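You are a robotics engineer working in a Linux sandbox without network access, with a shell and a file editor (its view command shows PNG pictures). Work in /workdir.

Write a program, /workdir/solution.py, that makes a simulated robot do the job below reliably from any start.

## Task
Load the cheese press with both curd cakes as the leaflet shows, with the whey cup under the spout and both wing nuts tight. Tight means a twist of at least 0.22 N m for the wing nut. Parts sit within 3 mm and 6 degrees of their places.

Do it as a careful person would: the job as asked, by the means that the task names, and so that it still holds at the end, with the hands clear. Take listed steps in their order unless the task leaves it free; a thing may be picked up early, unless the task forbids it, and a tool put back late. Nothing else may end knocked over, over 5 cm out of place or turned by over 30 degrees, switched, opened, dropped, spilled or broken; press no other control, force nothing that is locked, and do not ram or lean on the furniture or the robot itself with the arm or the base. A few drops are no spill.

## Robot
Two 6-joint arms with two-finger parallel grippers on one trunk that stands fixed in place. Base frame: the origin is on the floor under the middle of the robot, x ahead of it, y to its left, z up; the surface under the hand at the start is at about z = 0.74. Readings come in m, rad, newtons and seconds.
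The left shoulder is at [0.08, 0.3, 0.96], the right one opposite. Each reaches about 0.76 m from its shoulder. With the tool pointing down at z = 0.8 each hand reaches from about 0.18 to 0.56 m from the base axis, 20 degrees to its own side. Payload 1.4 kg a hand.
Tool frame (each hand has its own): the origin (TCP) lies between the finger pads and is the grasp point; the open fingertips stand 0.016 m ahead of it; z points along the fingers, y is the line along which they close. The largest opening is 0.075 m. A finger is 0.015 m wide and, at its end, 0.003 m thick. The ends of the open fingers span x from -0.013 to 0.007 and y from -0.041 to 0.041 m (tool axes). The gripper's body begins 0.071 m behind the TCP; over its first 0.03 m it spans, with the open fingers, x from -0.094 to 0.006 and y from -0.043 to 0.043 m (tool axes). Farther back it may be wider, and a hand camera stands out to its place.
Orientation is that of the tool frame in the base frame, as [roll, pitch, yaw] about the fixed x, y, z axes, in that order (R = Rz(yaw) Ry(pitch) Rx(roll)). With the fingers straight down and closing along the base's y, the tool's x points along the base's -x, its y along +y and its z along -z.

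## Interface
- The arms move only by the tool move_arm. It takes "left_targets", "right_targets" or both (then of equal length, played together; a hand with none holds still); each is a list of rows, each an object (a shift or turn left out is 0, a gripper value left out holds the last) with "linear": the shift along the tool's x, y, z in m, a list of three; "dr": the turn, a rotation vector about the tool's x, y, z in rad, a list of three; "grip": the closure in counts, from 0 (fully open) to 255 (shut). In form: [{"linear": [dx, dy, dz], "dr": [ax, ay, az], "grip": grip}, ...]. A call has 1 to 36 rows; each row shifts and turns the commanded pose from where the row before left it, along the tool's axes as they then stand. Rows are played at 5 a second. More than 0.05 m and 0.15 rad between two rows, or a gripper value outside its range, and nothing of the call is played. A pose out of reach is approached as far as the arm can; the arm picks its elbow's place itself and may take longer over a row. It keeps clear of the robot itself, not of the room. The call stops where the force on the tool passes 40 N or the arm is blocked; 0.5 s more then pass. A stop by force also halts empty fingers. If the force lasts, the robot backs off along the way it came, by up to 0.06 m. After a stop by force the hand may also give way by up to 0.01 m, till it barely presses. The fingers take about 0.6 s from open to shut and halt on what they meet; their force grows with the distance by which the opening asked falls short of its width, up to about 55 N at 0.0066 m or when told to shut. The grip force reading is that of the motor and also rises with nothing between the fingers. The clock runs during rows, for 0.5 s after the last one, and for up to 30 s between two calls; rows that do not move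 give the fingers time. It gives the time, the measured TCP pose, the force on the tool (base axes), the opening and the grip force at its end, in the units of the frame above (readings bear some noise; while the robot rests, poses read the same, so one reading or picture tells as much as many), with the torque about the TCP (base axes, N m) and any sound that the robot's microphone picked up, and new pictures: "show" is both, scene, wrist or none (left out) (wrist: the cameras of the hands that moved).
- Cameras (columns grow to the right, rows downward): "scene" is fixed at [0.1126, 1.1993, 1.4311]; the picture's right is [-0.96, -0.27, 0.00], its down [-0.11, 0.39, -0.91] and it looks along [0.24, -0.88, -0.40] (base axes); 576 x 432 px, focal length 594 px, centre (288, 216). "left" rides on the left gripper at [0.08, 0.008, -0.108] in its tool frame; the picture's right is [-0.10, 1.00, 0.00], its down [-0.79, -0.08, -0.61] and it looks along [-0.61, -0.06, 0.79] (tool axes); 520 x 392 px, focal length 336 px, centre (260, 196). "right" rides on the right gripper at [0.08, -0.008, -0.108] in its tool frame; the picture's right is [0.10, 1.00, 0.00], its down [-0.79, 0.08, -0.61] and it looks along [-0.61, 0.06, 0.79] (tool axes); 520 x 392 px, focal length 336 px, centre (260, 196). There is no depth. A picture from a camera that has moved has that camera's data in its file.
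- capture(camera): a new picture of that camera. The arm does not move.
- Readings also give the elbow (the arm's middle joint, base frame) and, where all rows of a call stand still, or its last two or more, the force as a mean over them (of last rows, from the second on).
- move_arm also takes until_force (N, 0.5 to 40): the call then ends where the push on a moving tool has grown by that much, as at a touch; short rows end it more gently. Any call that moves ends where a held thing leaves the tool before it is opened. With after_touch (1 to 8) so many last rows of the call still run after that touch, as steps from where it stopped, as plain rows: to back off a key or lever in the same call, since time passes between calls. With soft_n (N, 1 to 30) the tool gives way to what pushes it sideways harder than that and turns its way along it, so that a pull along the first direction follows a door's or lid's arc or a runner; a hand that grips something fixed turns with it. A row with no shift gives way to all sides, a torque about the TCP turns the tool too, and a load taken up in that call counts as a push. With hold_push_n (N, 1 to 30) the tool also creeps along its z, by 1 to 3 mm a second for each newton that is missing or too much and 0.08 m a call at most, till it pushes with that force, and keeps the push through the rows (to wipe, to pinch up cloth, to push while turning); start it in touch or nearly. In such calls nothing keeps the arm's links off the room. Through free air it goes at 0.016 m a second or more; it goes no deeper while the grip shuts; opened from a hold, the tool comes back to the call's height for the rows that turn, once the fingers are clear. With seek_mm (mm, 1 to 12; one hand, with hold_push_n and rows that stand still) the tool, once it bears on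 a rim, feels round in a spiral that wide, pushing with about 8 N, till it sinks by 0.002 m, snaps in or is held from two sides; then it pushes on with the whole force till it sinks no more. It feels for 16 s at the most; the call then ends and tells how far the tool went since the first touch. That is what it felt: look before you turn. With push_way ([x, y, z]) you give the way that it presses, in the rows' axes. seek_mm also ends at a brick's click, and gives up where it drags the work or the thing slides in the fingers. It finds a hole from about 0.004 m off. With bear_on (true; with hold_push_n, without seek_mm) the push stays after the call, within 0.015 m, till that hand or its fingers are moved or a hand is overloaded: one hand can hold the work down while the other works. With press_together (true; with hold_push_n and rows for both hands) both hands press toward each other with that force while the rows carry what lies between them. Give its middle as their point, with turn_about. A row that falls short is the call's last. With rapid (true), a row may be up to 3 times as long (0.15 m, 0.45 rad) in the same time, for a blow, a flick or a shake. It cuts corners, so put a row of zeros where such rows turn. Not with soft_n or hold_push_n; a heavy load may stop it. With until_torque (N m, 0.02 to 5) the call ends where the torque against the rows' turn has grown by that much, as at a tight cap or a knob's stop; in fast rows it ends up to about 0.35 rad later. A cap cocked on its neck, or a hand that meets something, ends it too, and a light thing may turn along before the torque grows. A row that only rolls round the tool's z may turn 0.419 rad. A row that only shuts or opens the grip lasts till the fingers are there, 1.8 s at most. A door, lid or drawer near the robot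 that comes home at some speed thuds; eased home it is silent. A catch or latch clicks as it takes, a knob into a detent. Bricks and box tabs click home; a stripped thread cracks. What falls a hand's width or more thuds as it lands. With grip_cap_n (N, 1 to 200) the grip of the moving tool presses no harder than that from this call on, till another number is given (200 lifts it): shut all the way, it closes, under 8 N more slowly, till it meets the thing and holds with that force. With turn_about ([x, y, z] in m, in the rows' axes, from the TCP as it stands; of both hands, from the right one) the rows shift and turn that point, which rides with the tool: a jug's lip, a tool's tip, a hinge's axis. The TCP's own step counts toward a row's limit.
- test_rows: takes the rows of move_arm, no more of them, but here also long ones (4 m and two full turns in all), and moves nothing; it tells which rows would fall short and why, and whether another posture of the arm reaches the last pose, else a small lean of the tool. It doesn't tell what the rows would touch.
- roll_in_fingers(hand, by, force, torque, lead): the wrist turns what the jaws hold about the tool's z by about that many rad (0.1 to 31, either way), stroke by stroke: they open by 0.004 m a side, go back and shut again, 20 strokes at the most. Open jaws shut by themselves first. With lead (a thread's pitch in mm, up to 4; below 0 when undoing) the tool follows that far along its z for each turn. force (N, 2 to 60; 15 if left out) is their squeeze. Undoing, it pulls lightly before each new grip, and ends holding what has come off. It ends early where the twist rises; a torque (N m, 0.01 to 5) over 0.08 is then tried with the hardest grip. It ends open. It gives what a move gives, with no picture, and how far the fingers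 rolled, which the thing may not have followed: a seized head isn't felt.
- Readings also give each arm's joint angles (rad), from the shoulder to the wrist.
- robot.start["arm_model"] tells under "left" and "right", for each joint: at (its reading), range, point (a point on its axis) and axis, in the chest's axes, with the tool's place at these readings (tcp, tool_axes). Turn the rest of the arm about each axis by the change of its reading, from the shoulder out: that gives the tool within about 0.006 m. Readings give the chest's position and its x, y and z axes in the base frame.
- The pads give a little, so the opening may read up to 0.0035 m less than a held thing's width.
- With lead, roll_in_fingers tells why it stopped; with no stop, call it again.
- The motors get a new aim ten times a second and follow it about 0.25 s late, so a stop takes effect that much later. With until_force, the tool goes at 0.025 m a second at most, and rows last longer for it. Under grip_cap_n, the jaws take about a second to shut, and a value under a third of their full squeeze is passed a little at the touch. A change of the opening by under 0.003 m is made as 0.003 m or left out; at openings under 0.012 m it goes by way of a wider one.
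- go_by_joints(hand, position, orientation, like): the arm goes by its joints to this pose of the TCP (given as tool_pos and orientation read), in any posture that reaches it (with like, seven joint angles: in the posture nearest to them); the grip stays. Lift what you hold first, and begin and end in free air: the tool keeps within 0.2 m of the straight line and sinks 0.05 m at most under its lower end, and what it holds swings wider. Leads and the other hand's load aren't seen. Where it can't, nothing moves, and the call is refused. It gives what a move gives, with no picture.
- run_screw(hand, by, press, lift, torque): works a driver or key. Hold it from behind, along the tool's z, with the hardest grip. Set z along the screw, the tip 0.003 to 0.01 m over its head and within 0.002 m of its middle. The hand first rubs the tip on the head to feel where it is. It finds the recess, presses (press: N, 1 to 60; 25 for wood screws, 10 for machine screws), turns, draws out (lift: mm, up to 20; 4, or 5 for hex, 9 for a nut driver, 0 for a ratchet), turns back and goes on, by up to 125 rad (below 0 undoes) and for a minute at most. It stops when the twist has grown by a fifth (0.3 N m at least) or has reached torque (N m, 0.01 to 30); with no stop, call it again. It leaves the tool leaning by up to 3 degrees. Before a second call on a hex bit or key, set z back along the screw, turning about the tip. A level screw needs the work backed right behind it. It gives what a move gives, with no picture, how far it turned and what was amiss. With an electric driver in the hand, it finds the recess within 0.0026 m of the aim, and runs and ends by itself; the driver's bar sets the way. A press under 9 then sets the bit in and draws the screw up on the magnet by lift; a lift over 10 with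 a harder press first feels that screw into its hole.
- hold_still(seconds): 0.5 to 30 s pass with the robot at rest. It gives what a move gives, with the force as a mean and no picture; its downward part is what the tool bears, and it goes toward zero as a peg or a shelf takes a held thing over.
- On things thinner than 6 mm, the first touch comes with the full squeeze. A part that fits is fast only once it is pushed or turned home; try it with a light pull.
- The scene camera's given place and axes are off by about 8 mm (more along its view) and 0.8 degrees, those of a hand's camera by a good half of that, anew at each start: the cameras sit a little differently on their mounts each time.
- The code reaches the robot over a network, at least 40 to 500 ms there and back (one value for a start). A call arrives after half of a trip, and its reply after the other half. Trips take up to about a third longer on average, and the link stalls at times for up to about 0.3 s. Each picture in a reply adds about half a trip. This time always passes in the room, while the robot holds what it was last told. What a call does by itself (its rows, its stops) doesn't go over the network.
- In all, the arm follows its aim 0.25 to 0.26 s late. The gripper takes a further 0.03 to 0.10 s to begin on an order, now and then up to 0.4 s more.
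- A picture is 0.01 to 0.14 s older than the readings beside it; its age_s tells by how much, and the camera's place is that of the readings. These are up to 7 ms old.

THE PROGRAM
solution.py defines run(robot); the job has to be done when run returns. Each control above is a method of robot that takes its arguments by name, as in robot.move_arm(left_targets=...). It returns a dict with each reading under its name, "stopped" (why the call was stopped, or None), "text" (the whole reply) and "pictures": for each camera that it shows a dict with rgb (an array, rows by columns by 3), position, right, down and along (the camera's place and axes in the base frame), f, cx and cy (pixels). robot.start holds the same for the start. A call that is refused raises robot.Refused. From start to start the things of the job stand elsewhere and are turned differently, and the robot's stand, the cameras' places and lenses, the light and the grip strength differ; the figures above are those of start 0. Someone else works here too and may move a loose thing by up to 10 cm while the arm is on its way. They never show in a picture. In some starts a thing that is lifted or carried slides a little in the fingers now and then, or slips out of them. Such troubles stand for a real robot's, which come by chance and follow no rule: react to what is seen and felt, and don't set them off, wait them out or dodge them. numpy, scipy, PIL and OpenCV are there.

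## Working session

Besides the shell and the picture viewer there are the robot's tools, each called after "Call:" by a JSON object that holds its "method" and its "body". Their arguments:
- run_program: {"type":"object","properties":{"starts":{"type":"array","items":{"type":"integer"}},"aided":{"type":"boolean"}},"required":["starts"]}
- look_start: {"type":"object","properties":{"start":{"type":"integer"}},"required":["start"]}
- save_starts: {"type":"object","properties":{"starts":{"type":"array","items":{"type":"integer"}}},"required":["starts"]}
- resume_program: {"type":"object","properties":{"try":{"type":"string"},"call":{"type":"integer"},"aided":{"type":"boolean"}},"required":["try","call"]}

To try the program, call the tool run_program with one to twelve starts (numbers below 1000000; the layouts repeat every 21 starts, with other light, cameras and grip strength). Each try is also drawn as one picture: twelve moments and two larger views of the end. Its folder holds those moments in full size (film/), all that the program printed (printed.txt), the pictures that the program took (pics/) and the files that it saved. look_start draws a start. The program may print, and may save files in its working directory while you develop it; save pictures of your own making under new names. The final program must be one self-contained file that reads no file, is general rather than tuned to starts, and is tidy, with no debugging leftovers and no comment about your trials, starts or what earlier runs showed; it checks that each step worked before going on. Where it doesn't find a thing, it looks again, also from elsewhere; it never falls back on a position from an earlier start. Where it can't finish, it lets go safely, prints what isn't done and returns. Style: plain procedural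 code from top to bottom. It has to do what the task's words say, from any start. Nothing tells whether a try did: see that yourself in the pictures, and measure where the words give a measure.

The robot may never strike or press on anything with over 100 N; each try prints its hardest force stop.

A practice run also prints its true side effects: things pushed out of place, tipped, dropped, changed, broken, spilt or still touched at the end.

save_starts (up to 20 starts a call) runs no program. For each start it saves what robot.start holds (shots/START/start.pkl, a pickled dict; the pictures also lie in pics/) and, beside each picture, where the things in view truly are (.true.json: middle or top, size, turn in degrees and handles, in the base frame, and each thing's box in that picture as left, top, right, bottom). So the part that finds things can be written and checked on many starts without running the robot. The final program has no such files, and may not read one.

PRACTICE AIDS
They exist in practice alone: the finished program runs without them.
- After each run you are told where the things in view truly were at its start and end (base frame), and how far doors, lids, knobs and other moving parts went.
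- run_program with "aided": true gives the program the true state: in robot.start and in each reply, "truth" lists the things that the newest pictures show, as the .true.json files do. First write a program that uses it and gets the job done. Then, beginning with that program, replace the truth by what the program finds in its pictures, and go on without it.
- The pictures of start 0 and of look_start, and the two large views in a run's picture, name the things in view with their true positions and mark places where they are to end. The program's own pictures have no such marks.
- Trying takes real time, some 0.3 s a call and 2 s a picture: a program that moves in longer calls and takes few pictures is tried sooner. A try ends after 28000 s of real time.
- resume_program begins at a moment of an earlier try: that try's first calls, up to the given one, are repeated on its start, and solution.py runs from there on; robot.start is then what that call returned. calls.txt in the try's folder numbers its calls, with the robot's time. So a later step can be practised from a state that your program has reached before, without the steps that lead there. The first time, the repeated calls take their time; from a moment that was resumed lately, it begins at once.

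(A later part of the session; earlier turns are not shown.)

```bash
cd /workdir/dev/src; cat 30_arm.py 40_vision.py
```

```text
# ---------------------------------------------------------------- arm kinematics

# An arm's unknowns in the filter: joint offsets, sag under gravity, what these two leave over
# in the present posture, how the arm stands on the trunk, and how the camera sits on the hand.
OFFSET, SAG, PLAY, STAND, MOUNT = [slice(k, k + 6) for k in range(0, 30, 6)]
PLAY_SPREAD = np.array([1.5, 1.5, 1.8, 2.2, 2.2, 2.2]) / 1000
ARM_SPREAD = np.r_[10, 15, 15, 40, 25, 45, 0, 15, 15, 25, 30, 0, 1000 * PLAY_SPREAD,
                   4, 2.5, 2, 4, 9, 0, 4, 4, 6, 8, 8, 8] / 1000
ARM_USUAL = np.r_[[0] * 6, 0, 19, 5, 88, 0, 0, [0] * 10, -15, [0] * 7] / 1000

# A joint's aim has to lead its angle.  The lead is made of an offset, gravity, the pull of the
# cables, the load, friction, friction from gravity, and an offset and a friction of the posture.
DRIVE_USUAL = np.array([(0, 0, 0, 22, 7.5, 0, 0, 0), (0, -10, 0, 22, 5, 58, 0, 0), (0, 0, 0, 18, 8, 38, 0, 0),
                        (0, 0, 4, 50, 21, 25, 0, 0), (0, 0, 5, 70, 20, 20, 0, 0), (0, 0, 5.5, 70, 15, 0, 0, 0)]) / 1000
DRIVE_SPREAD = np.array([(1, 0, 1, 6, 1.5, 0, 2, 1.5), (2, 8, 3, 8, 2, 8, 3, 2), (3, 10, 3, 7, 3, 10, 4.5, 2.5),
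                         (2, 20, 4, 25, 3, 20, 4, 2.5), (1, 20, 3, 30, 3, 20, 1.5, 2), (1, 0, 3, 30, 3, 0, 2, 2)]) / 1000


def add_unknowns(spread):
    """Make room in the filter; returns the indices of the new unknowns."""
    first = len(world.cov)
    world.cov = np.pad(world.cov, (0, len(spread)))
    world.cov[first:, first:] = np.diag(np.square(spread))
    return np.arange(first, len(world.cov))


def make_arm(name, side):
    given = world.reading['arm_model'][name]
    chest = np.array(world.reading['chest position'])
    axes = unit(np.array(given['axis'])[JOINTS])
    points = np.array(given['point'])[JOINTS] + chest
    screws = np.zeros((6, 4, 4))
    screws[:, :3, :3] = [cross_matrix(axis) for axis in axes]
    screws[:, :3, 3] = np.cross(points, axes)
    along = unit(np.array([-0.6093, -0.0597 * side, 0.7907]))
    right = unit(np.array([-0.098 * side, 1, 0]))
    mount = frame((0.0808, 0.008 * side, -0.1082), turn_of(np.c_[right, np.cross(along, right), along]))
    at = np.array(given['at'])[JOINTS]
    return Record(
        name=name, side=side, base=points[0], axes=axes, points=points, screws=screws, at=at,
        zero=frame(np.array(given['tcp']) + chest, turn_of(np.array(given['tool_axes']).T)),
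        limits=np.array(given['range'])[JOINTS].T, mount=mount, errors=ARM_USUAL.copy(),
        index=add_unknowns(ARM_SPREAD), stand=np.eye(4), q=at, aim=at, astray=0, opening=OPEN, held=None,
        drive=DRIVE_USUAL.copy(), drive_cov=np.eye(8) * DRIVE_SPREAD[:, None] ** 2)


def other_than(arm):
    return world.arms[arm is world.arms[0]]


def chain(arm, q):
    """Tool pose at joint angles, and the tool's shift and turn for each joint."""
    angle = (q - arm.at)[..., None, None]
    links = np.eye(4) + np.sin(angle) * arm.screws + (1 - np.cos(angle)) * (arm.screws @ arm.screws)
    links[..., 0, :, :] = arm.stand @ links[..., 0, :, :]
    for joint in range(1, 6):
        links[..., joint, :, :] = links[..., joint - 1, :, :] @ links[..., joint, :, :]
    pose = links[..., 5, :, :] @ arm.zero
    axes = (links[..., :3, :3] @ arm.axes[..., None])[..., 0]
    points = (links[..., :3, :3] @ arm.points[..., None])[..., 0] + links[..., :3, 3]
    shifts = np.cross(axes, pose[..., None, :3, 3] - points)
    return pose, np.swapaxes(np.concatenate([shifts, axes], -1), -1, -2)


def gravity_levers(arm, q, point=(-0.044, 0, -0.12)):
    pose, rates = chain(arm, q)
    middle = pose[..., :3, :3] @ point
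    return -rates[..., 2, :] - np.cross(np.swapaxes(rates[..., 3:, :], -1, -2), middle[..., None, :])[..., 2]


def joint_errors(arm, q):
    return arm.errors[OFFSET] + arm.errors[SAG] * gravity_levers(arm, q) + arm.errors[PLAY]


def joints_of(arm):
    """The true joint angles, as far as they are known."""
    return arm.q + joint_errors(arm, arm.q)


def tool_of(arm):
    return chain(arm, joints_of(arm))[0]


def mount_of(arm):
    return arm.mount @ frame(*arm.errors[MOUNT].reshape(2, 3))


def tool_twists(arm):
    """How the tool shifts and turns, in its own axes, with each unknown of the filter."""
    pose, rates = chain(arm, joints_of(arm))
    rates = np.kron(np.eye(2), pose[:3, :3].T) @ rates
    twists = np.zeros((6, len(world.cov)))
    twists[:, arm.index[:STAND.stop]] = np.hstack([rates, rates * gravity_levers(arm, arm.q), rates,
                                                   adjoint(inv(pose) @ frame(arm.base))])
    return twists


def solve_joints(arm, poses, near=None):
    """Joint angles for tool poses, and how far each is from the nearest limit (< 0: no solution)."""
    poses = np.reshape(poses, (-1, 4, 4))
    if near is None:
        wrist = carry(poses, np.array([[-0.044, 0, -0.166]]))[:, 0] - arm.base
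        near = np.tile([0, 0.4, 1.5, 0.6, 1.57, 0], (len(poses), 1))
        near[:, 0] = np.arctan2(wrist[:, 1], wrist[:, 0]) * arm.axes[0, 2]
    q = np.broadcast_to(near, (len(poses), 6)).copy()
    low, high = arm.limits + np.outer((0.26, 0), np.eye(6)[2])
    weight = np.array([1, 1, 1, 0.25, 0.25, 0.25])
    for _ in range(25):
        now, rates = chain(arm, q)
        miss = np.c_[poses[:, :3, 3] - now[:, :3, 3], turn_of(poses @ np.swapaxes(now * (1, 1, 1, 0), 1, 2))] * weight
        if np.abs(miss).max() < 1e-5:
            break
        rates = rates * weight[:, None]
        across = np.swapaxes(rates, 1, 2)
        step = np.linalg.solve(across @ rates + 2e-5 * np.eye(6), across @ miss[..., None])[..., 0]
        q = np.clip(q + step / np.maximum(1, np.abs(step).max(1, keepdims=True) / 0.4), low, high)
    room = np.minimum(q - low - (0, 0, 0.1, 0, 0, 0), high - q).min(1) - 0.06
    return q, np.where(norm(miss, axis=1) < 3e-4, room, -1.0)


def take_reading(reading):
    """Note the joints and grips of a reply; a changed posture loosens what is known of the play."""
    world.reading = reading
    for arm in world.arms:
        q = np.array(reading[arm.name + '_joint angles'])[JOINTS]
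        change = np.abs(q - arm.q)
        kept = np.exp(-norm(change) - 0.15 * np.minimum(change / 0.004, 1) ** 2)
        play = arm.index[PLAY]
        world.cov[play] *= kept[:, None]
        world.cov[:, play] *= kept
        world.cov[play, play] += (1 - kept ** 2) * PLAY_SPREAD ** 2
        arm.errors[PLAY] *= kept
        arm.q, arm.opening = q, reading[arm.name + '_grip_width']


# ---------------------------------------------------------------- things

def all_of(kind):
    return [thing for thing in world.things if thing.kind == kind]


def add_thing(kind, pose, spread):
    thing = Record(kind=kind, shape=SHAPES[kind], pose=pose, holder=None, index=add_unknowns(spread),
                   done=False, lost=False, share=None)
    world.things.append(thing)
    return thing


def reset_thing(thing, pose, spread, holder=None):
    """Forget what was known: the pose is in the holder's tool frame, or in the base frame."""
    thing.pose, thing.holder = pose, holder
    world.cov[thing.index] = 0
    world.cov[:, thing.index] = 0
    world.cov[np.ix_(thing.index, thing.index)] = np.diag(np.square(spread)) if np.ndim(spread) == 1 else spread


def place_of(thing):
    return tool_of(thing.holder) @ thing.pose if thing.holder else thing.pose


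def thing_twists(thing):
    twists = np.zeros((6, len(world.cov)))
    twists[:, thing.index] = np.eye(6)
    return twists + adjoint(inv(thing.pose)) @ tool_twists(thing.holder) if thing.holder else twists


def loosen(thing, spread, axes=np.eye(4)):
    """Allow for a thing having moved by about so much, along and about the axes of a frame in it."""
    moves = adjoint(axes) * spread
    world.cov[np.ix_(thing.index, thing.index)] += moves @ moves.T


def hand_over(thing, holder):
    """From now on the thing rides with this arm, or stands free."""
    twists, place = thing_twists(thing), place_of(thing)
    if thing.holder:
        thing.holder.held = None
    thing.holder, thing.pose, thing.shape = holder, place, SHAPES[thing.kind]
    if holder:
        holder.held, thing.pose = thing, inv(tool_of(holder)) @ place
        twists -= adjoint(inv(thing.pose)) @ tool_twists(holder)
    change = np.eye(len(world.cov))
    change[thing.index] = twists
    world.cov = change @ world.cov @ change.T


def hand_parts(opening):
    """The solids of a hand in its tool frame."""
    fingers = [(shape, frame((0, s * opening / 2, 0))) for shape, s in zip(FINGERS, SIDES)]
    return fingers + [(PALM, np.eye(4)), (CAMERA, np.eye(4))]


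def correct(change):
    for arm in world.arms:
        arm.errors += change[arm.index]
        arm.stand = frame(arm.base) @ frame(*arm.errors[STAND].reshape(2, 3)) @ frame(-arm.base)
    for thing in world.things:
        thing.pose = thing.pose @ frame(*change[thing.index].reshape(2, 3))


# ---------------------------------------------------------------- fitting models to pictures

MISFIT = np.diag(np.square([0.00015] * 3 + [0.001] * 3))
SLIPPED = np.array([0.004, 0.0005, 0.004, 0.03, 0.1, 0.03])
NUDGED = np.array([0.005, 0.005, 0, 0, 0, 0.08])
WAYS = 8
SWELL = 0.4  # pixels by which blur may widen or narrow a whole outline


def as_bytes(shares):
    return np.round(255 * np.array(shares)).astype(np.uint8)


def make_view(arm, picture):
    """A picture with maps of its edges in eight directions: sharp, wider and widest."""
    rgb = np.asarray(picture['rgb'], np.float32)
    soft = cv2.GaussianBlur(rgb, (0, 0), 0.9)
    gain = 17.5 / (45 + cv2.blur(rgb.mean(2), (7, 7)))[..., None]
    gx, gy = gain * cv2.Sobel(soft, -1, 1, 0), gain * cv2.Sobel(soft, -1, 0, 1)
    xx, xy, yy = [(a * b).sum(2) for a, b in ((gx, gx), (gx, gy), (gy, gy))]
    maps = [[], [], []]
    for angle in np.arange(WAYS) * np.pi / WAYS:
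        lead = float(np.cos(2 * angle)) * (xx - yy) + float(2 * np.sin(2 * angle)) * xy
        edge = np.maximum(lead / np.sqrt(xx + yy + 4) - 0.5, 0)
        edge /= edge + 5
        for level, size in zip(maps, (1, 3, 7)):
            level.append(cv2.GaussianBlur(cv2.dilate(edge, np.ones((size, size))), (0, 0), 0.3 + 0.35 * size))
    warm = np.clip((np.log((soft[..., 0] + 8) / (soft[..., 2] + 8)) - 0.15) / 0.25, 0, 1)
    white = np.clip((soft.min(2) / np.percentile(soft.min(2), 70) - 1) / 0.5, 0, 1) * (1 - warm)
    return Record(arm=arm, q=arm.q, opening=arm.opening, image=cv2.GaussianBlur(rgb, (0, 0), 0.6),
                  maps=as_bytes(maps), colours=dict(warm=as_bytes(warm), cold=as_bytes(1 - warm), white=as_bytes(white)),
                  focal=picture['f'], centre=np.array([picture['cx'], picture['cy']]) - 0.5,
                  size=np.array(rgb.shape[1::-1]))


def camera_of(view):
    return chain(view.arm, view.q + joint_errors(view.arm, view.q))[0] @ mount_of(view.arm)


def project(view, points):
    return view.focal * points[..., :2] / np.maximum(points[..., 2:], 0.02) + view.centre


def in_picture(view, pixels, border):
    return ((pixels > border) & (pixels < view.size - 1 - border)).all(-1)


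def image_edges(view, seen, points, ways):
    """Pixels and normals of edge points, and how the pixels move with the pose."""
    nudges = np.eye(6)[:, None] * 1e-6
    pixels = project(view, carry(seen, points))
    tangent = unit(project(view, carry(seen, points + 1e-5 * ways)) - pixels)
    moved = project(view, carry(seen, points + nudges[..., :3] + np.cross(nudges[..., 3:], points)))
    return pixels, tangent[:, ::-1] * (-1, 1), np.moveaxis(moved - pixels, 0, 2) / 1e-6


def blockers(view, apart_from, fresh=True):
    """All solids that may hide something, in the camera's frame, with a margin for each."""
    from_base = inv(camera_of(view))
    found = [(t.shape, from_base @ place_of(t), 0.0005) for t in world.things if t is not apart_from]
    for arm in world.arms:
        if arm is view.arm:
            found += [(shape, inv(mount_of(arm)) @ at, 0.001) for shape, at in hand_parts(view.opening)[:3]]
        elif fresh:
            found += [(shape, from_base @ tool_of(arm) @ at, 0.003) for shape, at in hand_parts(arm.opening)]
    return found


def visible_edges(view, shape, seen, others):
    """Edge points of a shape that show in the view, a few pixels apart."""
    eye = inv(seen)[:3, 3]
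    points, ways = outline(shape, eye)
    ahead = carry(seen, points)
    pixels = project(view, ahead)
    length = norm(project(view, carry(seen, points + 0.001 * ways)) - pixels, axis=1)
    keep = np.diff(np.floor(np.cumsum(length) / 4), prepend=0) > 0
    keep &= (ahead[:, 2] > 0.04) & in_picture(view, pixels, 4)
    keep[keep] = ~covered(shape, points[keep], eye, -0.0001)
    for other, at, margin in others:
        keep[keep] = ~covered(other, carry(inv(at), ahead[keep]), inv(at)[:3, 3], margin)
    return points[keep], ways[keep]


def way_index(normals):
    return np.round(np.arctan2(normals[:, 1], normals[:, 0]) * WAYS / np.pi).astype(int) % WAYS


def edge_worth(pixels, normals):
    """Edges that lie on top of each other in the picture count only once."""
    one, other = np.nonzero(cdist(pixels, pixels) < 8)
    apart = pixels[one] - pixels[other]
    across = (apart * normals[one]).sum(1)
    return np.minimum(1.6 / np.bincount(one, np.exp(-across ** 2 / 4 - (apart ** 2).sum(1) / 12.5)), 1)


def search_pose(view, pixels, normals, rates, worth, prior):
    """Coarse fit: draw poses from the prior and close in on those whose edges meet the picture's."""
    chosen = np.searchsorted(np.cumsum(worth), np.linspace(0, 0.999 * worth.sum(), min(len(pixels), 160)))
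    pixels, way, rates = pixels[chosen], way_index(normals[chosen]), rates[chosen]
    values, vectors = np.linalg.eigh(prior)
    rates = rates @ (vectors * np.sqrt(np.maximum(values, 0)))
    random = np.random.default_rng(0)
    draws = 1.3 * random.normal(size=(2500, 6))
    for _ in range(6):
        scatter = np.sqrt(np.mean(np.var(draws[:100] @ rates.reshape(-1, 6).T, axis=0)))
        at = np.clip(np.round(pixels + np.tensordot(draws, rates, (1, 2))), 0, view.size - 1).astype(int)
        score = view.maps[int(scatter > 2.5) + int(scatter > 7), way, at[..., 1], at[..., 0]].mean(1) / 255
        best = draws[np.argsort(0.004 * (draws ** 2).sum(1) - score)[:30]]
        draws = np.vstack([best[random.integers(0, 30, 700)], best])
        draws[:700] += 0.6 * random.normal(size=(700, 30)) @ (best - best.mean(0)) / np.sqrt(30)
    return vectors * np.sqrt(np.maximum(values, 0)) @ best[:5].mean(0)


def find_edges(view, pixels, normals, reach, gleam):
    """How far along its normal each point is from an edge, and how clear that edge is.
    On gleaming parts, thin bright lines count as edges too."""
    steps = np.arange(-reach - 2, reach + 2.1, 0.5)
    strip = 0
    for aside in (-1.3, 0, 1.3):
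        at = pixels[:, None] + steps[:, None] * normals[:, None] + aside * normals[:, None, ::-1] * (1, -1)
        strip = strip + cv2.remap(view.image, at.astype(np.float32), None, cv2.INTER_CUBIC,
                                  borderMode=cv2.BORDER_REPLICATE) / 3
    ridge = np.maximum(2 * strip[:, 2:-2] - strip[:, 4:] - strip[:, :-4], 0)
    slope = np.hypot(norm(strip[:, 3:-1] - strip[:, 1:-3], axis=2), gleam * norm(ridge, axis=2))
    slope *= 140 / (45 + strip.mean((1, 2)))[:, None]
    before, here, after = slope[:, :-2], slope[:, 1:-1], slope[:, 2:]
    clear = np.where((here >= before) & (here > after) & (here > 3), here / (here + 12), 0)
    offset = steps[3:-3] + 0.25 * (before - after) / np.minimum(before - 2 * here + after, -1e-6)
    best = (clear * np.exp(-2 * (steps[3:-3] / reach) ** 2)).argmax(1)[:, None]
    offset, clear = [np.take_along_axis(a, best, 1)[:, 0] for a in (offset, clear)]
    return np.where(clear > 0, offset, 0), clear


def fit_edges(view, shape, seen, prior, others, edges=None):
    """Fit the pose of a shape, or of given edges, in the camera's frame; None if too little is in view."""
    def posed(x):
        return seen @ frame(x[:3], x[3:])

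    x = np.zeros(6)
    for stage, reach in enumerate((0, 4, 3, 2.5, 2, 2)):
        if stage in (0, 1, 3):
            points, ways = edges or visible_edges(view, shape, posed(x), others)
            if len(points) < 12:
                return None
        pixels, normals, rates = image_edges(view, posed(x), points, ways)
        across = np.einsum('ni,nij->nj', normals, rates)
        if stage in (0, 1, 3):
            worth = edge_worth(pixels, normals)
        if stage == 0:
            if np.mean(across @ prior * across) * 6 > 1.5:
                x = search_pose(view, pixels, normals, rates, worth, prior)
            continue
        offset, clear = find_edges(view, pixels, normals, reach, shape.gleam)
        wanted, miss = offset + across @ x, offset
        outward = np.sign(((pixels - pixels.mean(0)) * normals).sum(1))
        for _ in range(4):
            weight = worth * clear / (1 + (miss * 4 / reach) ** 2) ** 2
            swell = weight * outward / (weight.sum() + SWELL ** -2)
            weighted = across.T * weight - np.outer(across.T * weight @ outward, swell)
            info, pull = weighted @ across, weighted @ wanted
            x = prior @ np.linalg.solve(np.eye(6) + info @ prior, pull)
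            miss = wanted - across @ x
            miss -= outward * (swell @ miss)
    return Record(info=info, pull=pull, x=x, pose=posed(x), count=worth.sum(),
                  share=np.average(np.minimum(2 * clear, 1) * (np.abs(miss) < 1), weights=worth),
                  surprise=np.sqrt(max(x @ (pull - info @ x), 0)))


def camera_twists(arm, seen, twists):
    """How the pose of something in a camera's frame changes with each unknown."""
    camera = adjoint(inv(mount_of(arm))) @ tool_twists(arm)
    camera[:, arm.index[MOUNT]] += np.eye(6)
    return twists - adjoint(inv(seen)) @ camera


def learn(fit, twists, misfit=MISFIT):
    """Kalman update from a fit."""
    spread = twists @ world.cov
    gain = spread.T @ inv(np.eye(6) + fit.info @ (spread @ twists.T + misfit))
    world.cov -= gain @ fit.info @ spread
    world.cov = (world.cov + world.cov.T) / 2
    correct(gain @ fit.pull)


def align(view):
    """Fit the press and all that sits on it as one body, which shows if the arm is farther off than usual.
    False if they are in view and do not fit."""
    press, from_base = world.press, inv(camera_of(view))
    points, ways = [], []
    for thing in [press] + [thing for thing in world.things if thing.done]:
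        edges = visible_edges(view, thing.shape, from_base @ thing.pose, blockers(view, thing))
        points.append(carry(inv(press.pose) @ thing.pose, edges[0]))
        ways.append(edges[1] @ (inv(press.pose) @ thing.pose)[:3, :3].T)
    edges = np.vstack(points), np.vstack(ways)
    if len(edges[0]) < 80:
        return True
    seen, play = from_base @ press.pose, view.arm.index[PLAY]
    twists = camera_twists(view.arm, seen, thing_twists(press))
    prior, wider = twists @ world.cov @ twists.T + MISFIT, twists[:, play] * PLAY_SPREAD
    fits = {more: fit_edges(view, press.shape, seen, prior + more * wider @ wider.T, [], edges) for more in (0, 3, 16)}
    more = max(fits, key=lambda more: fits[more].share - 0.018 * np.sqrt(more) - 0.02 * max(fits[more].surprise, 3))
    if fits[more].share < 0.55 or fits[more].surprise > 4:
        return False
    world.cov[play, play] += more * PLAY_SPREAD ** 2
    learn(fits[more], twists, 4 * MISFIT)
    return True


def measure(view, thing, least=0.65, heeded=False):
    """Update the filter from one thing in a view; gives the share of its edges that was found.
    A heeded thing that fits badly where it should be is tried again as if it had shifted."""
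    seen = inv(camera_of(view)) @ place_of(thing)
    twists = camera_twists(view.arm, seen, thing_twists(thing))
    prior, others = twists @ world.cov @ twists.T + MISFIT, blockers(view, thing)
    fit = fit_edges(view, thing.shape, seen, prior, others)
    if fit is None:
        return None
    if heeded and thing.kind != 'press' and fit.count > 30:
        spread, axes = (SLIPPED, inv(thing.pose)) if thing.holder else (NUDGED, np.eye(4))
        moves = adjoint(axes) * spread
        again = fit_edges(view, thing.shape, seen, prior + moves @ moves.T, others) if fit.share < 0.7 else None
        if again and again.share > max(least + 0.08, fit.share + 0.15):
            loosen(thing, spread, axes)
            fit = again
        elif fit.surprise > 4 and fit.share > least + 0.05:
            loosen(thing, spread / 4, axes)
            fit.surprise /= 2
    if fit.share < least or fit.surprise > (6 if heeded else 4):
        return 0.0 if fit.count > 30 and fit.share < 0.5 else None
    learn(fit, twists)
    return fit.share


def measure_fingers(view):
    """The camera's mount follows from where the open fingers show."""
    arm = view.arm
    lines = [line * (1, s, 1) + (0, s * view.opening / 2, 0) for s in SIDES for line in (FINGER_EDGE[1:], FINGER_BACK)]
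    shape = model(block(np.eye(4, 3) * 0.001, lines))
    seen = inv(mount_of(arm))
    twists = camera_twists(arm, seen, tool_twists(arm))
    fit = fit_edges(view, shape, seen, twists @ world.cov @ twists.T + MISFIT, [])
    if fit is None or fit.share < 0.45:
        return False
    learn(fit, twists)
    return True
```

```bash
cd /workdir/dev/src; cat 45_search.py 50_motion.py 60_look.py
```

```text
# ---------------------------------------------------------------- searching the table

CELL = 0.003
PLAN = np.stack(np.meshgrid(np.arange(0.15, 0.78, CELL), np.arange(-0.7, 0.7, CELL), indexing='ij'), -1)


def rectangle(x, y, z):
    return np.array([(x, y, z), (-x, y, z), (-x, -y, z), (x, -y, z), (x, y, z)])


def pattern(lines, colour, spots, period=0.0):
    """What marks a part from above: level edges, spots of a colour, and its turn of symmetry."""
    points, ways = along_lines(lines, sum(norm(np.diff(line, axis=0), axis=1).sum() for line in lines) / 48)
    return Record(points=points, ways=ways, colour=colour, spots=np.array(spots, float), period=period)


PATTERNS = dict(
    press=pattern([rectangle(0.058, 0.1245, BED), rectangle(0.124, 0.1343, PLATE)[1:3],
                   circle(CUP_X, 0, 0.028, 0.0165)], 'warm', rectangle(0.04, 0.08, BED), np.pi / 2),
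    board=pattern([rectangle(0.085, 0.045, 0.012)], 'warm', rectangle(0.078, 0.038, 0.012), np.pi),
    cake=pattern([circle(0, 0, 0.0245, 0.044)], 'white', circle(0, 0, 0.016, 0.045, 6)),
    mould=pattern([circle(0, 0, 0.0285, 0.070)], 'cold', circle(0, 0, 0.02, 0.070, 6)),
    follower=pattern([circle(0, 0, 0.026, 0.0115), circle(0, 0, 0.011, 0.054)], 'warm',
                     np.vstack([circle(0, 0, 0.02, 0.0115, 5), circle(0, 0, 0.006, 0.054, 3)])),
    bar=pattern([rectangle(0.12, 0.016, 0.016)], 'warm', [(x, 0.008, 0.016) for x in np.linspace(-0.113, 0.113, 7)], np.pi),
    pan=pattern([rectangle(0.0422, 0.0815, 0.018), *[circle(0, s * MOULD_Y, 0.032, 0.005) for s in SIDES],
                 *[np.array([(-0.074, s * 0.01, 0.011), (-0.043, s * 0.01, 0.011)]) for s in SIDES]],
                'cold', rectangle(0.03, 0.06, 0.005), 2 * np.pi),
    cup=pattern([circle(0, 0, 0.0215, 0.044)], 'cold', circle(0, 0, 0.014, 0.044, 6)),
    nut=pattern([circle(0, 0, 0.009, 0.012), rectangle(0.02, 0.002, 0.018)], 'warm',
                [(x, 0, 0.012) for x in (-0.016, -0.009, 0.009, 0.016)], np.pi))
STANDING = np.array([0.004, 0.004, 0.0001, 0.0005, 0.0005, 0.06])


def plan_layers(views, height, colour):
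    """Edges in eight directions and a colour, as the views show them on a level plane."""
    sums = np.zeros((WAYS + 2, *PLAN.shape[:2]), np.float32)
    cells = np.dstack([PLAN, np.full(PLAN.shape[:2], height)])
    for view in views:
        ahead = carry(inv(camera_of(view)), cells)
        pixels = project(view, ahead)
        shown = (ahead[..., 2] > 0.06) & in_picture(view, pixels, 3) & (ahead[..., 2] < 0.6)
        for shape, at in hand_parts(view.opening)[:3]:
            to_part = inv(at) @ mount_of(view.arm)
            low = shown & (pixels[..., 1] > 0.28 * view.size[1])
            shown[low] = ~covered(shape, carry(to_part, ahead[low]), to_part[:3, 3], 0.0015)
        column, row = np.round(pixels[shown]).astype(int).T
        by_x, by_y = [rate[shown] for rate in np.gradient(pixels, axis=(0, 1))]
        weight = np.minimum(np.abs(by_x[:, 0] * by_y[:, 1] - by_x[:, 1] * by_y[:, 0]) / 10, 1)
        for way, angle in enumerate(np.arange(WAYS) * np.pi / WAYS):
            tangent = by_x * np.cos(angle) + by_y * np.sin(angle)
            sums[way][shown] += weight / 255 * view.maps[1, way_index(tangent[:, ::-1] * (-1, 1)), row, column]
        sums[WAYS][shown] += weight / 255 * view.colours[colour][row, column]
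        sums[-1][shown] += weight
    sums[:WAYS] += 0.005
    sums[WAYS] += 0.02
    return np.pad(sums[:-1] / (sums[-1] + 0.04), ((0, 0), (64, 64), (64, 64)))


def likely_places(views, kind, floor, allowed):
    """The places where the pattern of a part matches best."""
    marks = PATTERNS[kind]
    layers = {z: plan_layers(views, floor + z, marks.colour)
              for z in set(np.r_[marks.points[:, 2], marks.spots[:, 2]].round(4))}

    def mean_at(points, channels):
        total = 0
        for (i, j), z, channel in zip(np.round(points[:, :2] / CELL).astype(int) + 64, points[:, 2].round(4), channels):
            total = total + layers[z][channel, i:i + PLAN.shape[0], j:j + PLAN.shape[1]]
        return total / len(points)

    count = int(marks.period * norm(marks.points[:, :2], axis=1).max() / 0.005) + 1
    yaws = (np.arange(count) - count // 2) * marks.period / count
    best, best_yaw = np.zeros(PLAN.shape[:2]), np.zeros(PLAN.shape[:2])
    for yaw in yaws:
        turned = upright(0, 0, 0, yaw)
        score = (mean_at(carry(turned, marks.points), way_index(carry(turned, marks.ways)))
                 * mean_at(carry(turned, marks.spots), [WAYS] * len(marks.spots)) * allowed)
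        best_yaw[score > best] = yaw
        best = np.maximum(best, score)
    places = []
    for _ in range(7):
        cell = np.unravel_index(best.argmax(), best.shape)
        if best[cell] > 0.06:
            places.append((best[cell], upright(*PLAN[cell], floor, best_yaw[cell])))
        best[norm(PLAN - PLAN[cell], axis=2) < 0.012] = 0
    return places


def judge_place(views, kind, pose, slack, apart_from):
    """Fit the whole model at a likely place; gives how well it matches and the better place."""
    prior = np.diag(np.square(slack * np.array([0.004, 0.004, 0.002, 0.008, 0.008, 0.04])))
    fits = []
    for view in sorted(views, key=lambda view: norm(camera_of(view)[:3, 3] - pose[:3, 3])):
        seen = inv(camera_of(view)) @ pose
        if seen[2, 3] > 0.05 and len(fits) < 4:
            fit = fit_edges(view, SHAPES[kind], seen, prior, blockers(view, apart_from, False))
            if fit:
                fits.append((fit, camera_of(view) @ fit.pose))
    if not fits:
        return 0.0, pose
    weights = np.array([fit.count for fit, _ in fits])
    share = weights @ [fit.share for fit, _ in fits] / (weights.sum() + 12)
    found = max(fits, key=lambda pair: pair[0].count * pair[0].share)[1]
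    return share, upright(*found[:2, 3], pose[2, 3], yaw_of(found))


def search(views, kind, floor=TABLE, within=2.0, slack=1.0, apart_from=None):
    """Places of a kind of part where nothing else is known to stand, the clearest first.
    A thing that is missed is sought within some way of where it was."""
    allowed = np.ones(PLAN.shape[:2], np.float32)
    if apart_from:
        allowed *= norm(PLAN - place_of(apart_from)[:2, 3], axis=2) < within
    cells = np.c_[PLAN.reshape(-1, 2), np.full(allowed.size, floor + 0.004)]
    for thing in world.things:
        if thing is not apart_from and not thing.holder:
            local = carry(inv(thing.pose), cells)
            inside = ((local > thing.shape.low - (0.006, 0.006, 0)) & (local < thing.shape.high + (0.006, 0.006, 0))).all(1)
            allowed[inside.reshape(allowed.shape)] = 0
    found = []
    for score, pose in likely_places(views, kind, floor, allowed):
        share, pose = judge_place(views, kind, pose, slack, apart_from)
        found.append(Record(share=share, pose=pose, score=score * share))
    return sorted(found, key=lambda place: -place.score)


# ---------------------------------------------------------------- moving

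def play(arm, aims, grip=None, **options):
    """Send joint aims as rows, in as many calls as it takes."""
    rows = []
    for aim in aims:
        ends = chain(arm, np.array([arm.aim, aim]))[0]
        whole = inv(ends[0]) @ ends[1]
        parts = int(max(norm(whole[:3, 3]) / 0.047, norm(turn_of(whole)) / 0.14)) + 1
        poses = chain(arm, np.linspace(arm.aim, aim, parts + 1))[0]
        rows += [dict(linear=step[:3, 3].tolist(), dr=turn_of(step).tolist()) for step in inv(poses[:-1]) @ poses[1:]]
        arm.aim = aim
    if grip is not None:
        rows[0]['grip'] = grip
    for part in np.array_split(rows, (len(rows) + 35) // 36):
        take_reading(world.robot.move_arm(**{arm.name + '_targets': list(part)}, **options))
        stopped, short = world.reading['stopped'], 'out of reach' in world.reading['text']
        if stopped or short:
            arm.aim, arm.astray = (arm.q, 0) if stopped else (led(arm, arm.q, 0), 3)
            if grip is None:
                raise Trouble(f"the {arm.name} arm {stopped or 'fell short of its aim'}")


def drive_terms(arm, q, way):
    lever, one = gravity_levers(arm, q), np.ones_like(q)
    load = -WEIGHTS[arm.held.kind] * gravity_levers(arm, q, arm.held.pose[:3, 3]) if arm.held else 0 * q
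    return np.stack([one, lever, q - (0, 0.4, 1.5, 0.6, 1.57, 0), load, way * one, way * np.abs(lever), one, way * one], -1)


def led(arm, q, way):
    """The aim that brings the joints to q, where each moves the given way."""
    return q + (drive_terms(arm, q, way) * arm.drive).sum(-1)


def refresh_drive(arm, terms, kept):
    """Forget some terms of the lead, in part."""
    scale = np.ones((6, 8))
    scale[:, terms] = np.reshape(kept, (-1, 1))
    arm.drive = DRIVE_USUAL + (arm.drive - DRIVE_USUAL) * scale
    arm.drive_cov = (arm.drive_cov * scale[:, None] * scale[..., None]
                     + np.eye(8) * ((1 - scale ** 2) * DRIVE_SPREAD ** 2)[:, None])


def learn_drive(arm, aim, way, stuck):
    terms = drive_terms(arm, arm.q, way) * np.abs(way)[:, None]
    spread = np.einsum('jab,jb->ja', arm.drive_cov, terms)
    gain = spread / ((spread * terms).sum(1) + 0.0012 ** 2)[:, None]
    arm.drive += gain * (aim + 0.002 * way * stuck - led(arm, arm.q, way))[:, None]
    arm.drive_cov -= gain[..., None] * spread[:, None]


def follow(arm, path, step=0.025, free=True, **options):
    """Go through true joint angles.  Each aim leads by the friction of the joints that move,
    and the last one lets them rest.  What is missed in free air improves that lead,
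    or shows where the robot has its aim after a row fell short."""
    goals = [arm.q] + [q - joint_errors(arm, q) for q in path]
    change = np.abs(goals[-1] - goals[0])
    refresh_drive(arm, slice(6, 8), 0.96 * np.exp(-change / 0.2 - norm(change) / 0.8))
    aims, way = [], np.zeros(6)
    for start, end in zip(goals, goals[1:]):
        before, way = way, np.where(np.abs(end - start) > 0.0008, np.sign(end - start), 0)
        if (way != before).any():
            aims.append(led(arm, start, 0.75 * way))
        ends = chain(arm, np.array([start, end]))[0]
        whole = inv(ends[0]) @ ends[1]
        count = int(max(norm(whole[:3, 3]), 0.25 * norm(turn_of(whole))) / step) + 1
        aims += list(led(arm, np.linspace(start, end, count + 1)[1:], way))
    play(arm, aims + aims[-1:] * 2 + [led(arm, goals[-1], 0)], **options)
    if free and arm.astray:
        arm.aim, arm.astray = arm.aim + np.abs(way) * (arm.q - goals[-1]), arm.astray - 1
    elif free:
        if np.abs(goals[-1] - arm.q).max() > 0.08:
            raise Trouble(f'the {arm.name} arm did not get to where it was sent')
        learn_drive(arm, aims[-1], way, arm.q == goals[0])


def through(arm, poses, near=None):
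    """Joint angles for a row of tool poses."""
    path, room = solve_joints(arm, poses, joints_of(arm) if near is None else near)
    if room.min() < -0.5:
        raise Trouble(f'the {arm.name} arm cannot reach that far')
    return path


def straight(arm, pose):
    """Joint angles along the straight way of the tool to a pose."""
    now = tool_of(arm)
    shift, turn = pose[:3, 3] - now[:3, 3], turn_of(pose @ inv(now))
    count = int(max(norm(shift), 0.2 * norm(turn)) / 0.02) + 1
    return through(arm, [frame(now[:3, 3] + part * shift, part * turn) @ shifted(now, -now[:3, 3])
                         for part in np.arange(1, count + 1) / count])


def slide(arm, shift, step=0.012, **options):
    follow(arm, straight(arm, shifted(tool_of(arm), shift)), step, **options)


def settle(arm, goal, point, within, weights, tries, free=True):
    """Bring a frame that rides on the tool to its goal, with few joints and those that slip least."""
    for attempt in range(tries + 1):
        pose, rates = chain(arm, joints_of(arm))
        now = pose @ point
        miss = np.r_[goal[:3, 3] - now[:3, 3], turn_of(goal @ inv(now))] * weights
        if norm(miss) < within or attempt == tries:
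            return norm(miss) < 2 * within
        rates[:3] += np.cross(rates[3:].T, now[:3, 3] - pose[:3, 3]).T
        rates *= np.array(weights)[:, None]
        choices = []
        for used in (np.arange(1, 64)[:, None] >> np.arange(6)) & 1:
            part = rates * used
            change = np.linalg.solve(part.T @ part + 1e-5 * np.eye(6), part.T @ miss)
            choices.append((norm(part @ change - miss) ** 2 + (0.0013 * norm(part)) ** 2, change))
        cost, change = min(choices, key=lambda choice: choice[0])
        if cost > 1.5 * norm(miss) ** 2 or np.abs(change).max() < 0.0008:
            return norm(miss) < 2 * within
        follow(arm, [joints_of(arm) + change], 0.012, free)


def set_grip(arm, opening, force=200):
    count = int(np.clip(round(255 * (1 - opening / OPEN)), 0, 255))
    play(arm, [arm.aim] * 3, count, grip_cap_n=force)


# ---------------------------------------------------------------- keeping clear

SHELF = model(box(-0.15, 0.19, -0.42, 0.42, TABLE, 0.88, ''), step=0.1)
ROOM = 0.03


def hand_skin(opening):
    return np.vstack([carry(at, shape.skin) for shape, at in hand_parts(opening)])


def moving_skin(arm):
    load = [carry(arm.held.pose, arm.held.shape.skin)] if arm.held else []
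    return np.vstack([hand_skin(arm.opening)] + load)


def scenery(apart_from):
    return [(t.shape, place_of(t)) for t in world.things if t is not apart_from] + [(SHELF, np.eye(4))]


def obstacles(arm):
    """What an arm may run into, as shapes with their poses."""
    other = other_than(arm)
    return scenery(arm.held) + [(shape, tool_of(other) @ at) for shape, at in hand_parts(other.opening)]


def clearance(poses, skin, around):
    """For each tool pose, the gap between the skin and the table or the obstacles, up to ROOM."""
    if len(poses) > 80:
        return np.r_[clearance(poses[:80], skin, around), clearance(poses[80:], skin, around)]
    points = carry(poses, skin)
    gap = np.minimum(points[..., 2].min(1) - TABLE, ROOM)
    for shape, at in around:
        corners = carry(at, np.stack(np.meshgrid(*zip(shape.low, shape.high)), -1).reshape(-1, 3))
        which, point = np.nonzero(((points > corners.min(0) - ROOM) & (points < corners.max(0) + ROOM)).all(2))
        np.minimum.at(gap, which, distance(shape, carry(inv(at), points[which, point])))
    return gap


def plan_route(arm, goal, margin):
    """Shortest clear way to joint angles, through places above and short of both ends."""
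    ends = np.array([joints_of(arm), goal])
    anchors = chain(arm, np.linspace(*ends, 3))[0]
    places = []
    for anchor in anchors:
        inward, backward = unit(np.array([arm.base - anchor[:3, 3], -anchor[:3, 2] - anchor[:3, 0]]) * (1, 1, 0))
        places += [shifted(anchor, up * UP + back) for up in (0, 0.04, 0.09, 0.15, 0.22)
                   for back in (0 * UP, 0.05 * inward, 0.11 * inward, 0.18 * inward, 0.09 * backward) if up or back.any()]
    nodes, room = solve_joints(arm, places)
    nodes = np.vstack([ends, nodes[room > 0]])
    skin, around = moving_skin(arm), obstacles(arm)
    marks = carry(chain(arm, nodes)[0], np.array([(0, 0, 0), (0.1, 0, -0.1), (-0.05, 0.1, -0.1)]))
    lengths = norm(marks[:, None] - marks, axis=3).max(2)
    at_ends = clearance(anchors[::2], skin, around)

    def clear(a, b):
        poses = chain(arm, np.linspace(nodes[a], nodes[b], int(lengths[a, b] / 0.012) + 2))[0]
        away = norm(poses[:, None, :3, 3] - anchors[::2, :3, 3], axis=2)
        wanted = np.minimum((at_ends - 0.002 + 0.1 * away).min(1), margin)
        return all((clearance(poses[k::3], skin, around) > wanted[k::3]).all() for k in (2, 1, 0) if k < len(poses))

    queue, reached = [(0.0, 0.0, [0])], set()
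    while queue:
        _, cost, route = heapq.heappop(queue)
        node = route[-1]
        if node in reached or (node and not clear(*route[-2:])):
            continue
        if node == 1:
            return nodes[route[1:]]
        reached.add(node)
        for onward in set(range(len(nodes))) - reached:
            total = cost + lengths[node, onward] + 0.04
            heapq.heappush(queue, (total + 1.3 * lengths[onward, 1], total, route + [onward]))
    return None


def travel(arm, pose):
    goal, room = solve_joints(arm, pose)
    if room[0] < -0.5:
        raise Trouble(f'the {arm.name} arm cannot reach that far')
    for margin in (0.022, 0.012):
        route = plan_route(arm, goal[0], margin)
        if route is not None:
            return follow(arm, route)
    raise Trouble(f'the {arm.name} arm finds no clear way')


def reachable(arm, poses):
    """The first of some poses that the arm reaches with room to spare, or else the last."""
    poses = np.array(poses)
    fine = (solve_joints(arm, poses)[1] > 0) & (clearance(poses, moving_skin(arm), obstacles(arm)) > 0.015)
    return poses[fine.argmax()] if fine.any() else poses[-1]


# ---------------------------------------------------------------- looking

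PRESS_VIEWS = ((0.72, 0.40, 1.00, -0.45, 0.25), (0.62, 0.36, 0.98, 0.0, 0.15), (0.25, 0.40, 0.99, 0.75, 0.35),
               (0.75, 0.42, 0.96, -0.55, 0.7), (0.45, 0.37, 0.95, 0.1, 0.65, 0.3))
TABLE_VIEWS = ((0.30, 0.24, 0.99, 0.0, 0.0), (0.15, 0.44, 0.97, -0.1, 0.2), (-0.25, 0.44, 0.97, 0.0, 0.2),
               (-0.45, 0.27, 0.98, 0.0, 0.0), (-0.05, 0.33, 0.98, 0.0, 0.05))
REST = (-0.05, 0.30, 0.98, 0.0, 0.3)
PARTS = dict(board=1, cake=2, mould=2, follower=2, bar=1, pan=1, cup=1, nut=2)


def take_view(arm):
    return make_view(arm, world.robot.capture(camera=arm.name)['pictures'][arm.name])


def steady_view(arm):
    """A view that is aligned to the press.  If it does not fit, the arm gets time to come to rest."""
    view = take_view(arm)
    if not align(view):
        take_reading(world.robot.hold_still(seconds=1.5))
        view = take_view(arm)
        align(view)
    return view


def look(arm, *heeded):
    """Measure all that the hand's camera shows, and note how clearly each thing is seen."""
    view = steady_view(arm)
    first = [thing for thing in world.things if thing is world.press or thing.holder or thing in heeded]
    for thing in first:
        thing.share = measure(view, thing, 0.5, True)
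    for thing in world.things:
        if thing not in first:
            thing.share = measure(view, thing)
    return view


def sight(arm, thing, *heeded):
    view = look(arm, thing, *heeded)
    if not thing.share:
        thing.lost = not thing.holder
        raise Trouble(f'the {thing.kind} is not where it was')
    return view


def around_shoulder(arm, bearing, reach, height, turn, lean, spin=0.0):
    """A tool pose by its place from the shoulder; angles count toward the robot's middle."""
    heading = -arm.side * bearing
    position = (arm.base[0] + reach * np.cos(heading), arm.base[1] + reach * np.sin(heading), height)
    return leaning(position, heading - arm.side * turn, lean, arm.side * spin)


def rest(arm):
    pose = around_shoulder(arm, *REST)
    if norm((pose - tool_of(arm))[:3, 3]) > 0.03:
        travel(arm, pose)


def survey(stations, aside=0.0):
    """Take pictures of the table from high up; the fingers and the press in them calibrate the arms."""
    views = []
    for arm in world.arms:
        for bearing, *station in stations:
            follow(arm, solve_joints(arm, around_shoulder(arm, bearing + aside, *station))[0])
            views.append(take_view(arm))
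            measure_fingers(views[-1])
            for place in [] if world.press else search(views[-1:], 'press', slack=4):
                if place.share > 0.65 and not world.press:
                    world.press = add_thing('press', place.pose, STANDING * (6, 6, 1, 1, 1, 1))
            if world.press:
                measure(views[-1], world.press)
        follow(arm, solve_joints(arm, around_shoulder(arm, *REST))[0])
    return views


def floors_for(kind):
    return (TABLE + SHAPES['board'].high[2], TABLE) if kind == 'cake' else (TABLE,)


def find_parts():
    for arm in world.arms:
        measure_fingers(take_view(arm))
        slide(arm, (REST[2] - tool_of(arm)[2, 3]) * UP, 0.025)
    for aside in (0, -0.14, -0.07):
        views = survey(PRESS_VIEWS + TABLE_VIEWS, aside)
        for kind, count in PARTS.items():
            for floor in floors_for(kind):
                for place in search(views, kind, floor) if world.press and len(all_of(kind)) < count else []:
                    new = all(norm((place.pose - twin.pose)[:2, 3]) > 0.03 for twin in all_of(kind))
                    if new and len(all_of(kind)) < count and place.share > (0.45 if kind == 'board' else 0.58):
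                        add_thing(kind, place.pose, STANDING)
        missing = [kind for kind, count in PARTS.items() if len(all_of(kind)) < count and kind != 'board']
        if not missing:
            return
    raise Trouble('not found: ' + ', '.join(missing))


def overlook(arm, point, aside, away):
    """A tool pose from which the camera shows a point over the fingertips, from about so far away."""
    heading = np.arctan2(*(point - arm.base)[1::-1]) + aside
    return reachable(arm, [leaning(point, heading, lean) @ frame((away + more) * np.array([0.44, 0, -0.9]) - arm.mount[:3, 3])
                           for more in (0, 0.04, 0.08, 0.14) for lean in (0.05, 0.25, 0.45, 0.6)])


def spot(thing, views, within, least):
    """Search views for a thing that is not where it was."""
    places = [place for floor in floors_for(thing.kind) for place in search(views, thing.kind, floor, within, apart_from=thing)]
    best = max([place for place in places if place.share > least], key=lambda place: place.score, default=None)
    if best:
        reset_thing(thing, best.pose, STANDING)
        thing.lost = False
    return best is not None


def find_again(thing):
    """Look for a thing from above its last place, then from around that, then all over the table."""
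    point, views = thing.pose[:3, 3], []
    arm = world.arms[int(point[1] < 0)]
    rest(other_than(arm))
    for aside, step in ((0, (0, 0, 0)), (0.5, (0.08, 0, 0)), (-0.5, (-0.08, 0, 0)), (0, (0, 0.1, 0)), (0, (0, -0.1, 0))):
        try:
            travel(arm, overlook(arm, point + step, aside, 0.32))
        except Trouble:
            continue
        views.append(look(arm, thing))
        thing.lost = (thing.share or 0) < 0.7
        if not thing.lost or spot(thing, views, 0.12 + 0.04 * len(views), 0.64):
            return
    rest(arm)
    if not spot(thing, survey(PRESS_VIEWS[:2] + TABLE_VIEWS), 2.0, 0.6):
        raise Trouble(f'the {thing.kind} cannot be found')
```

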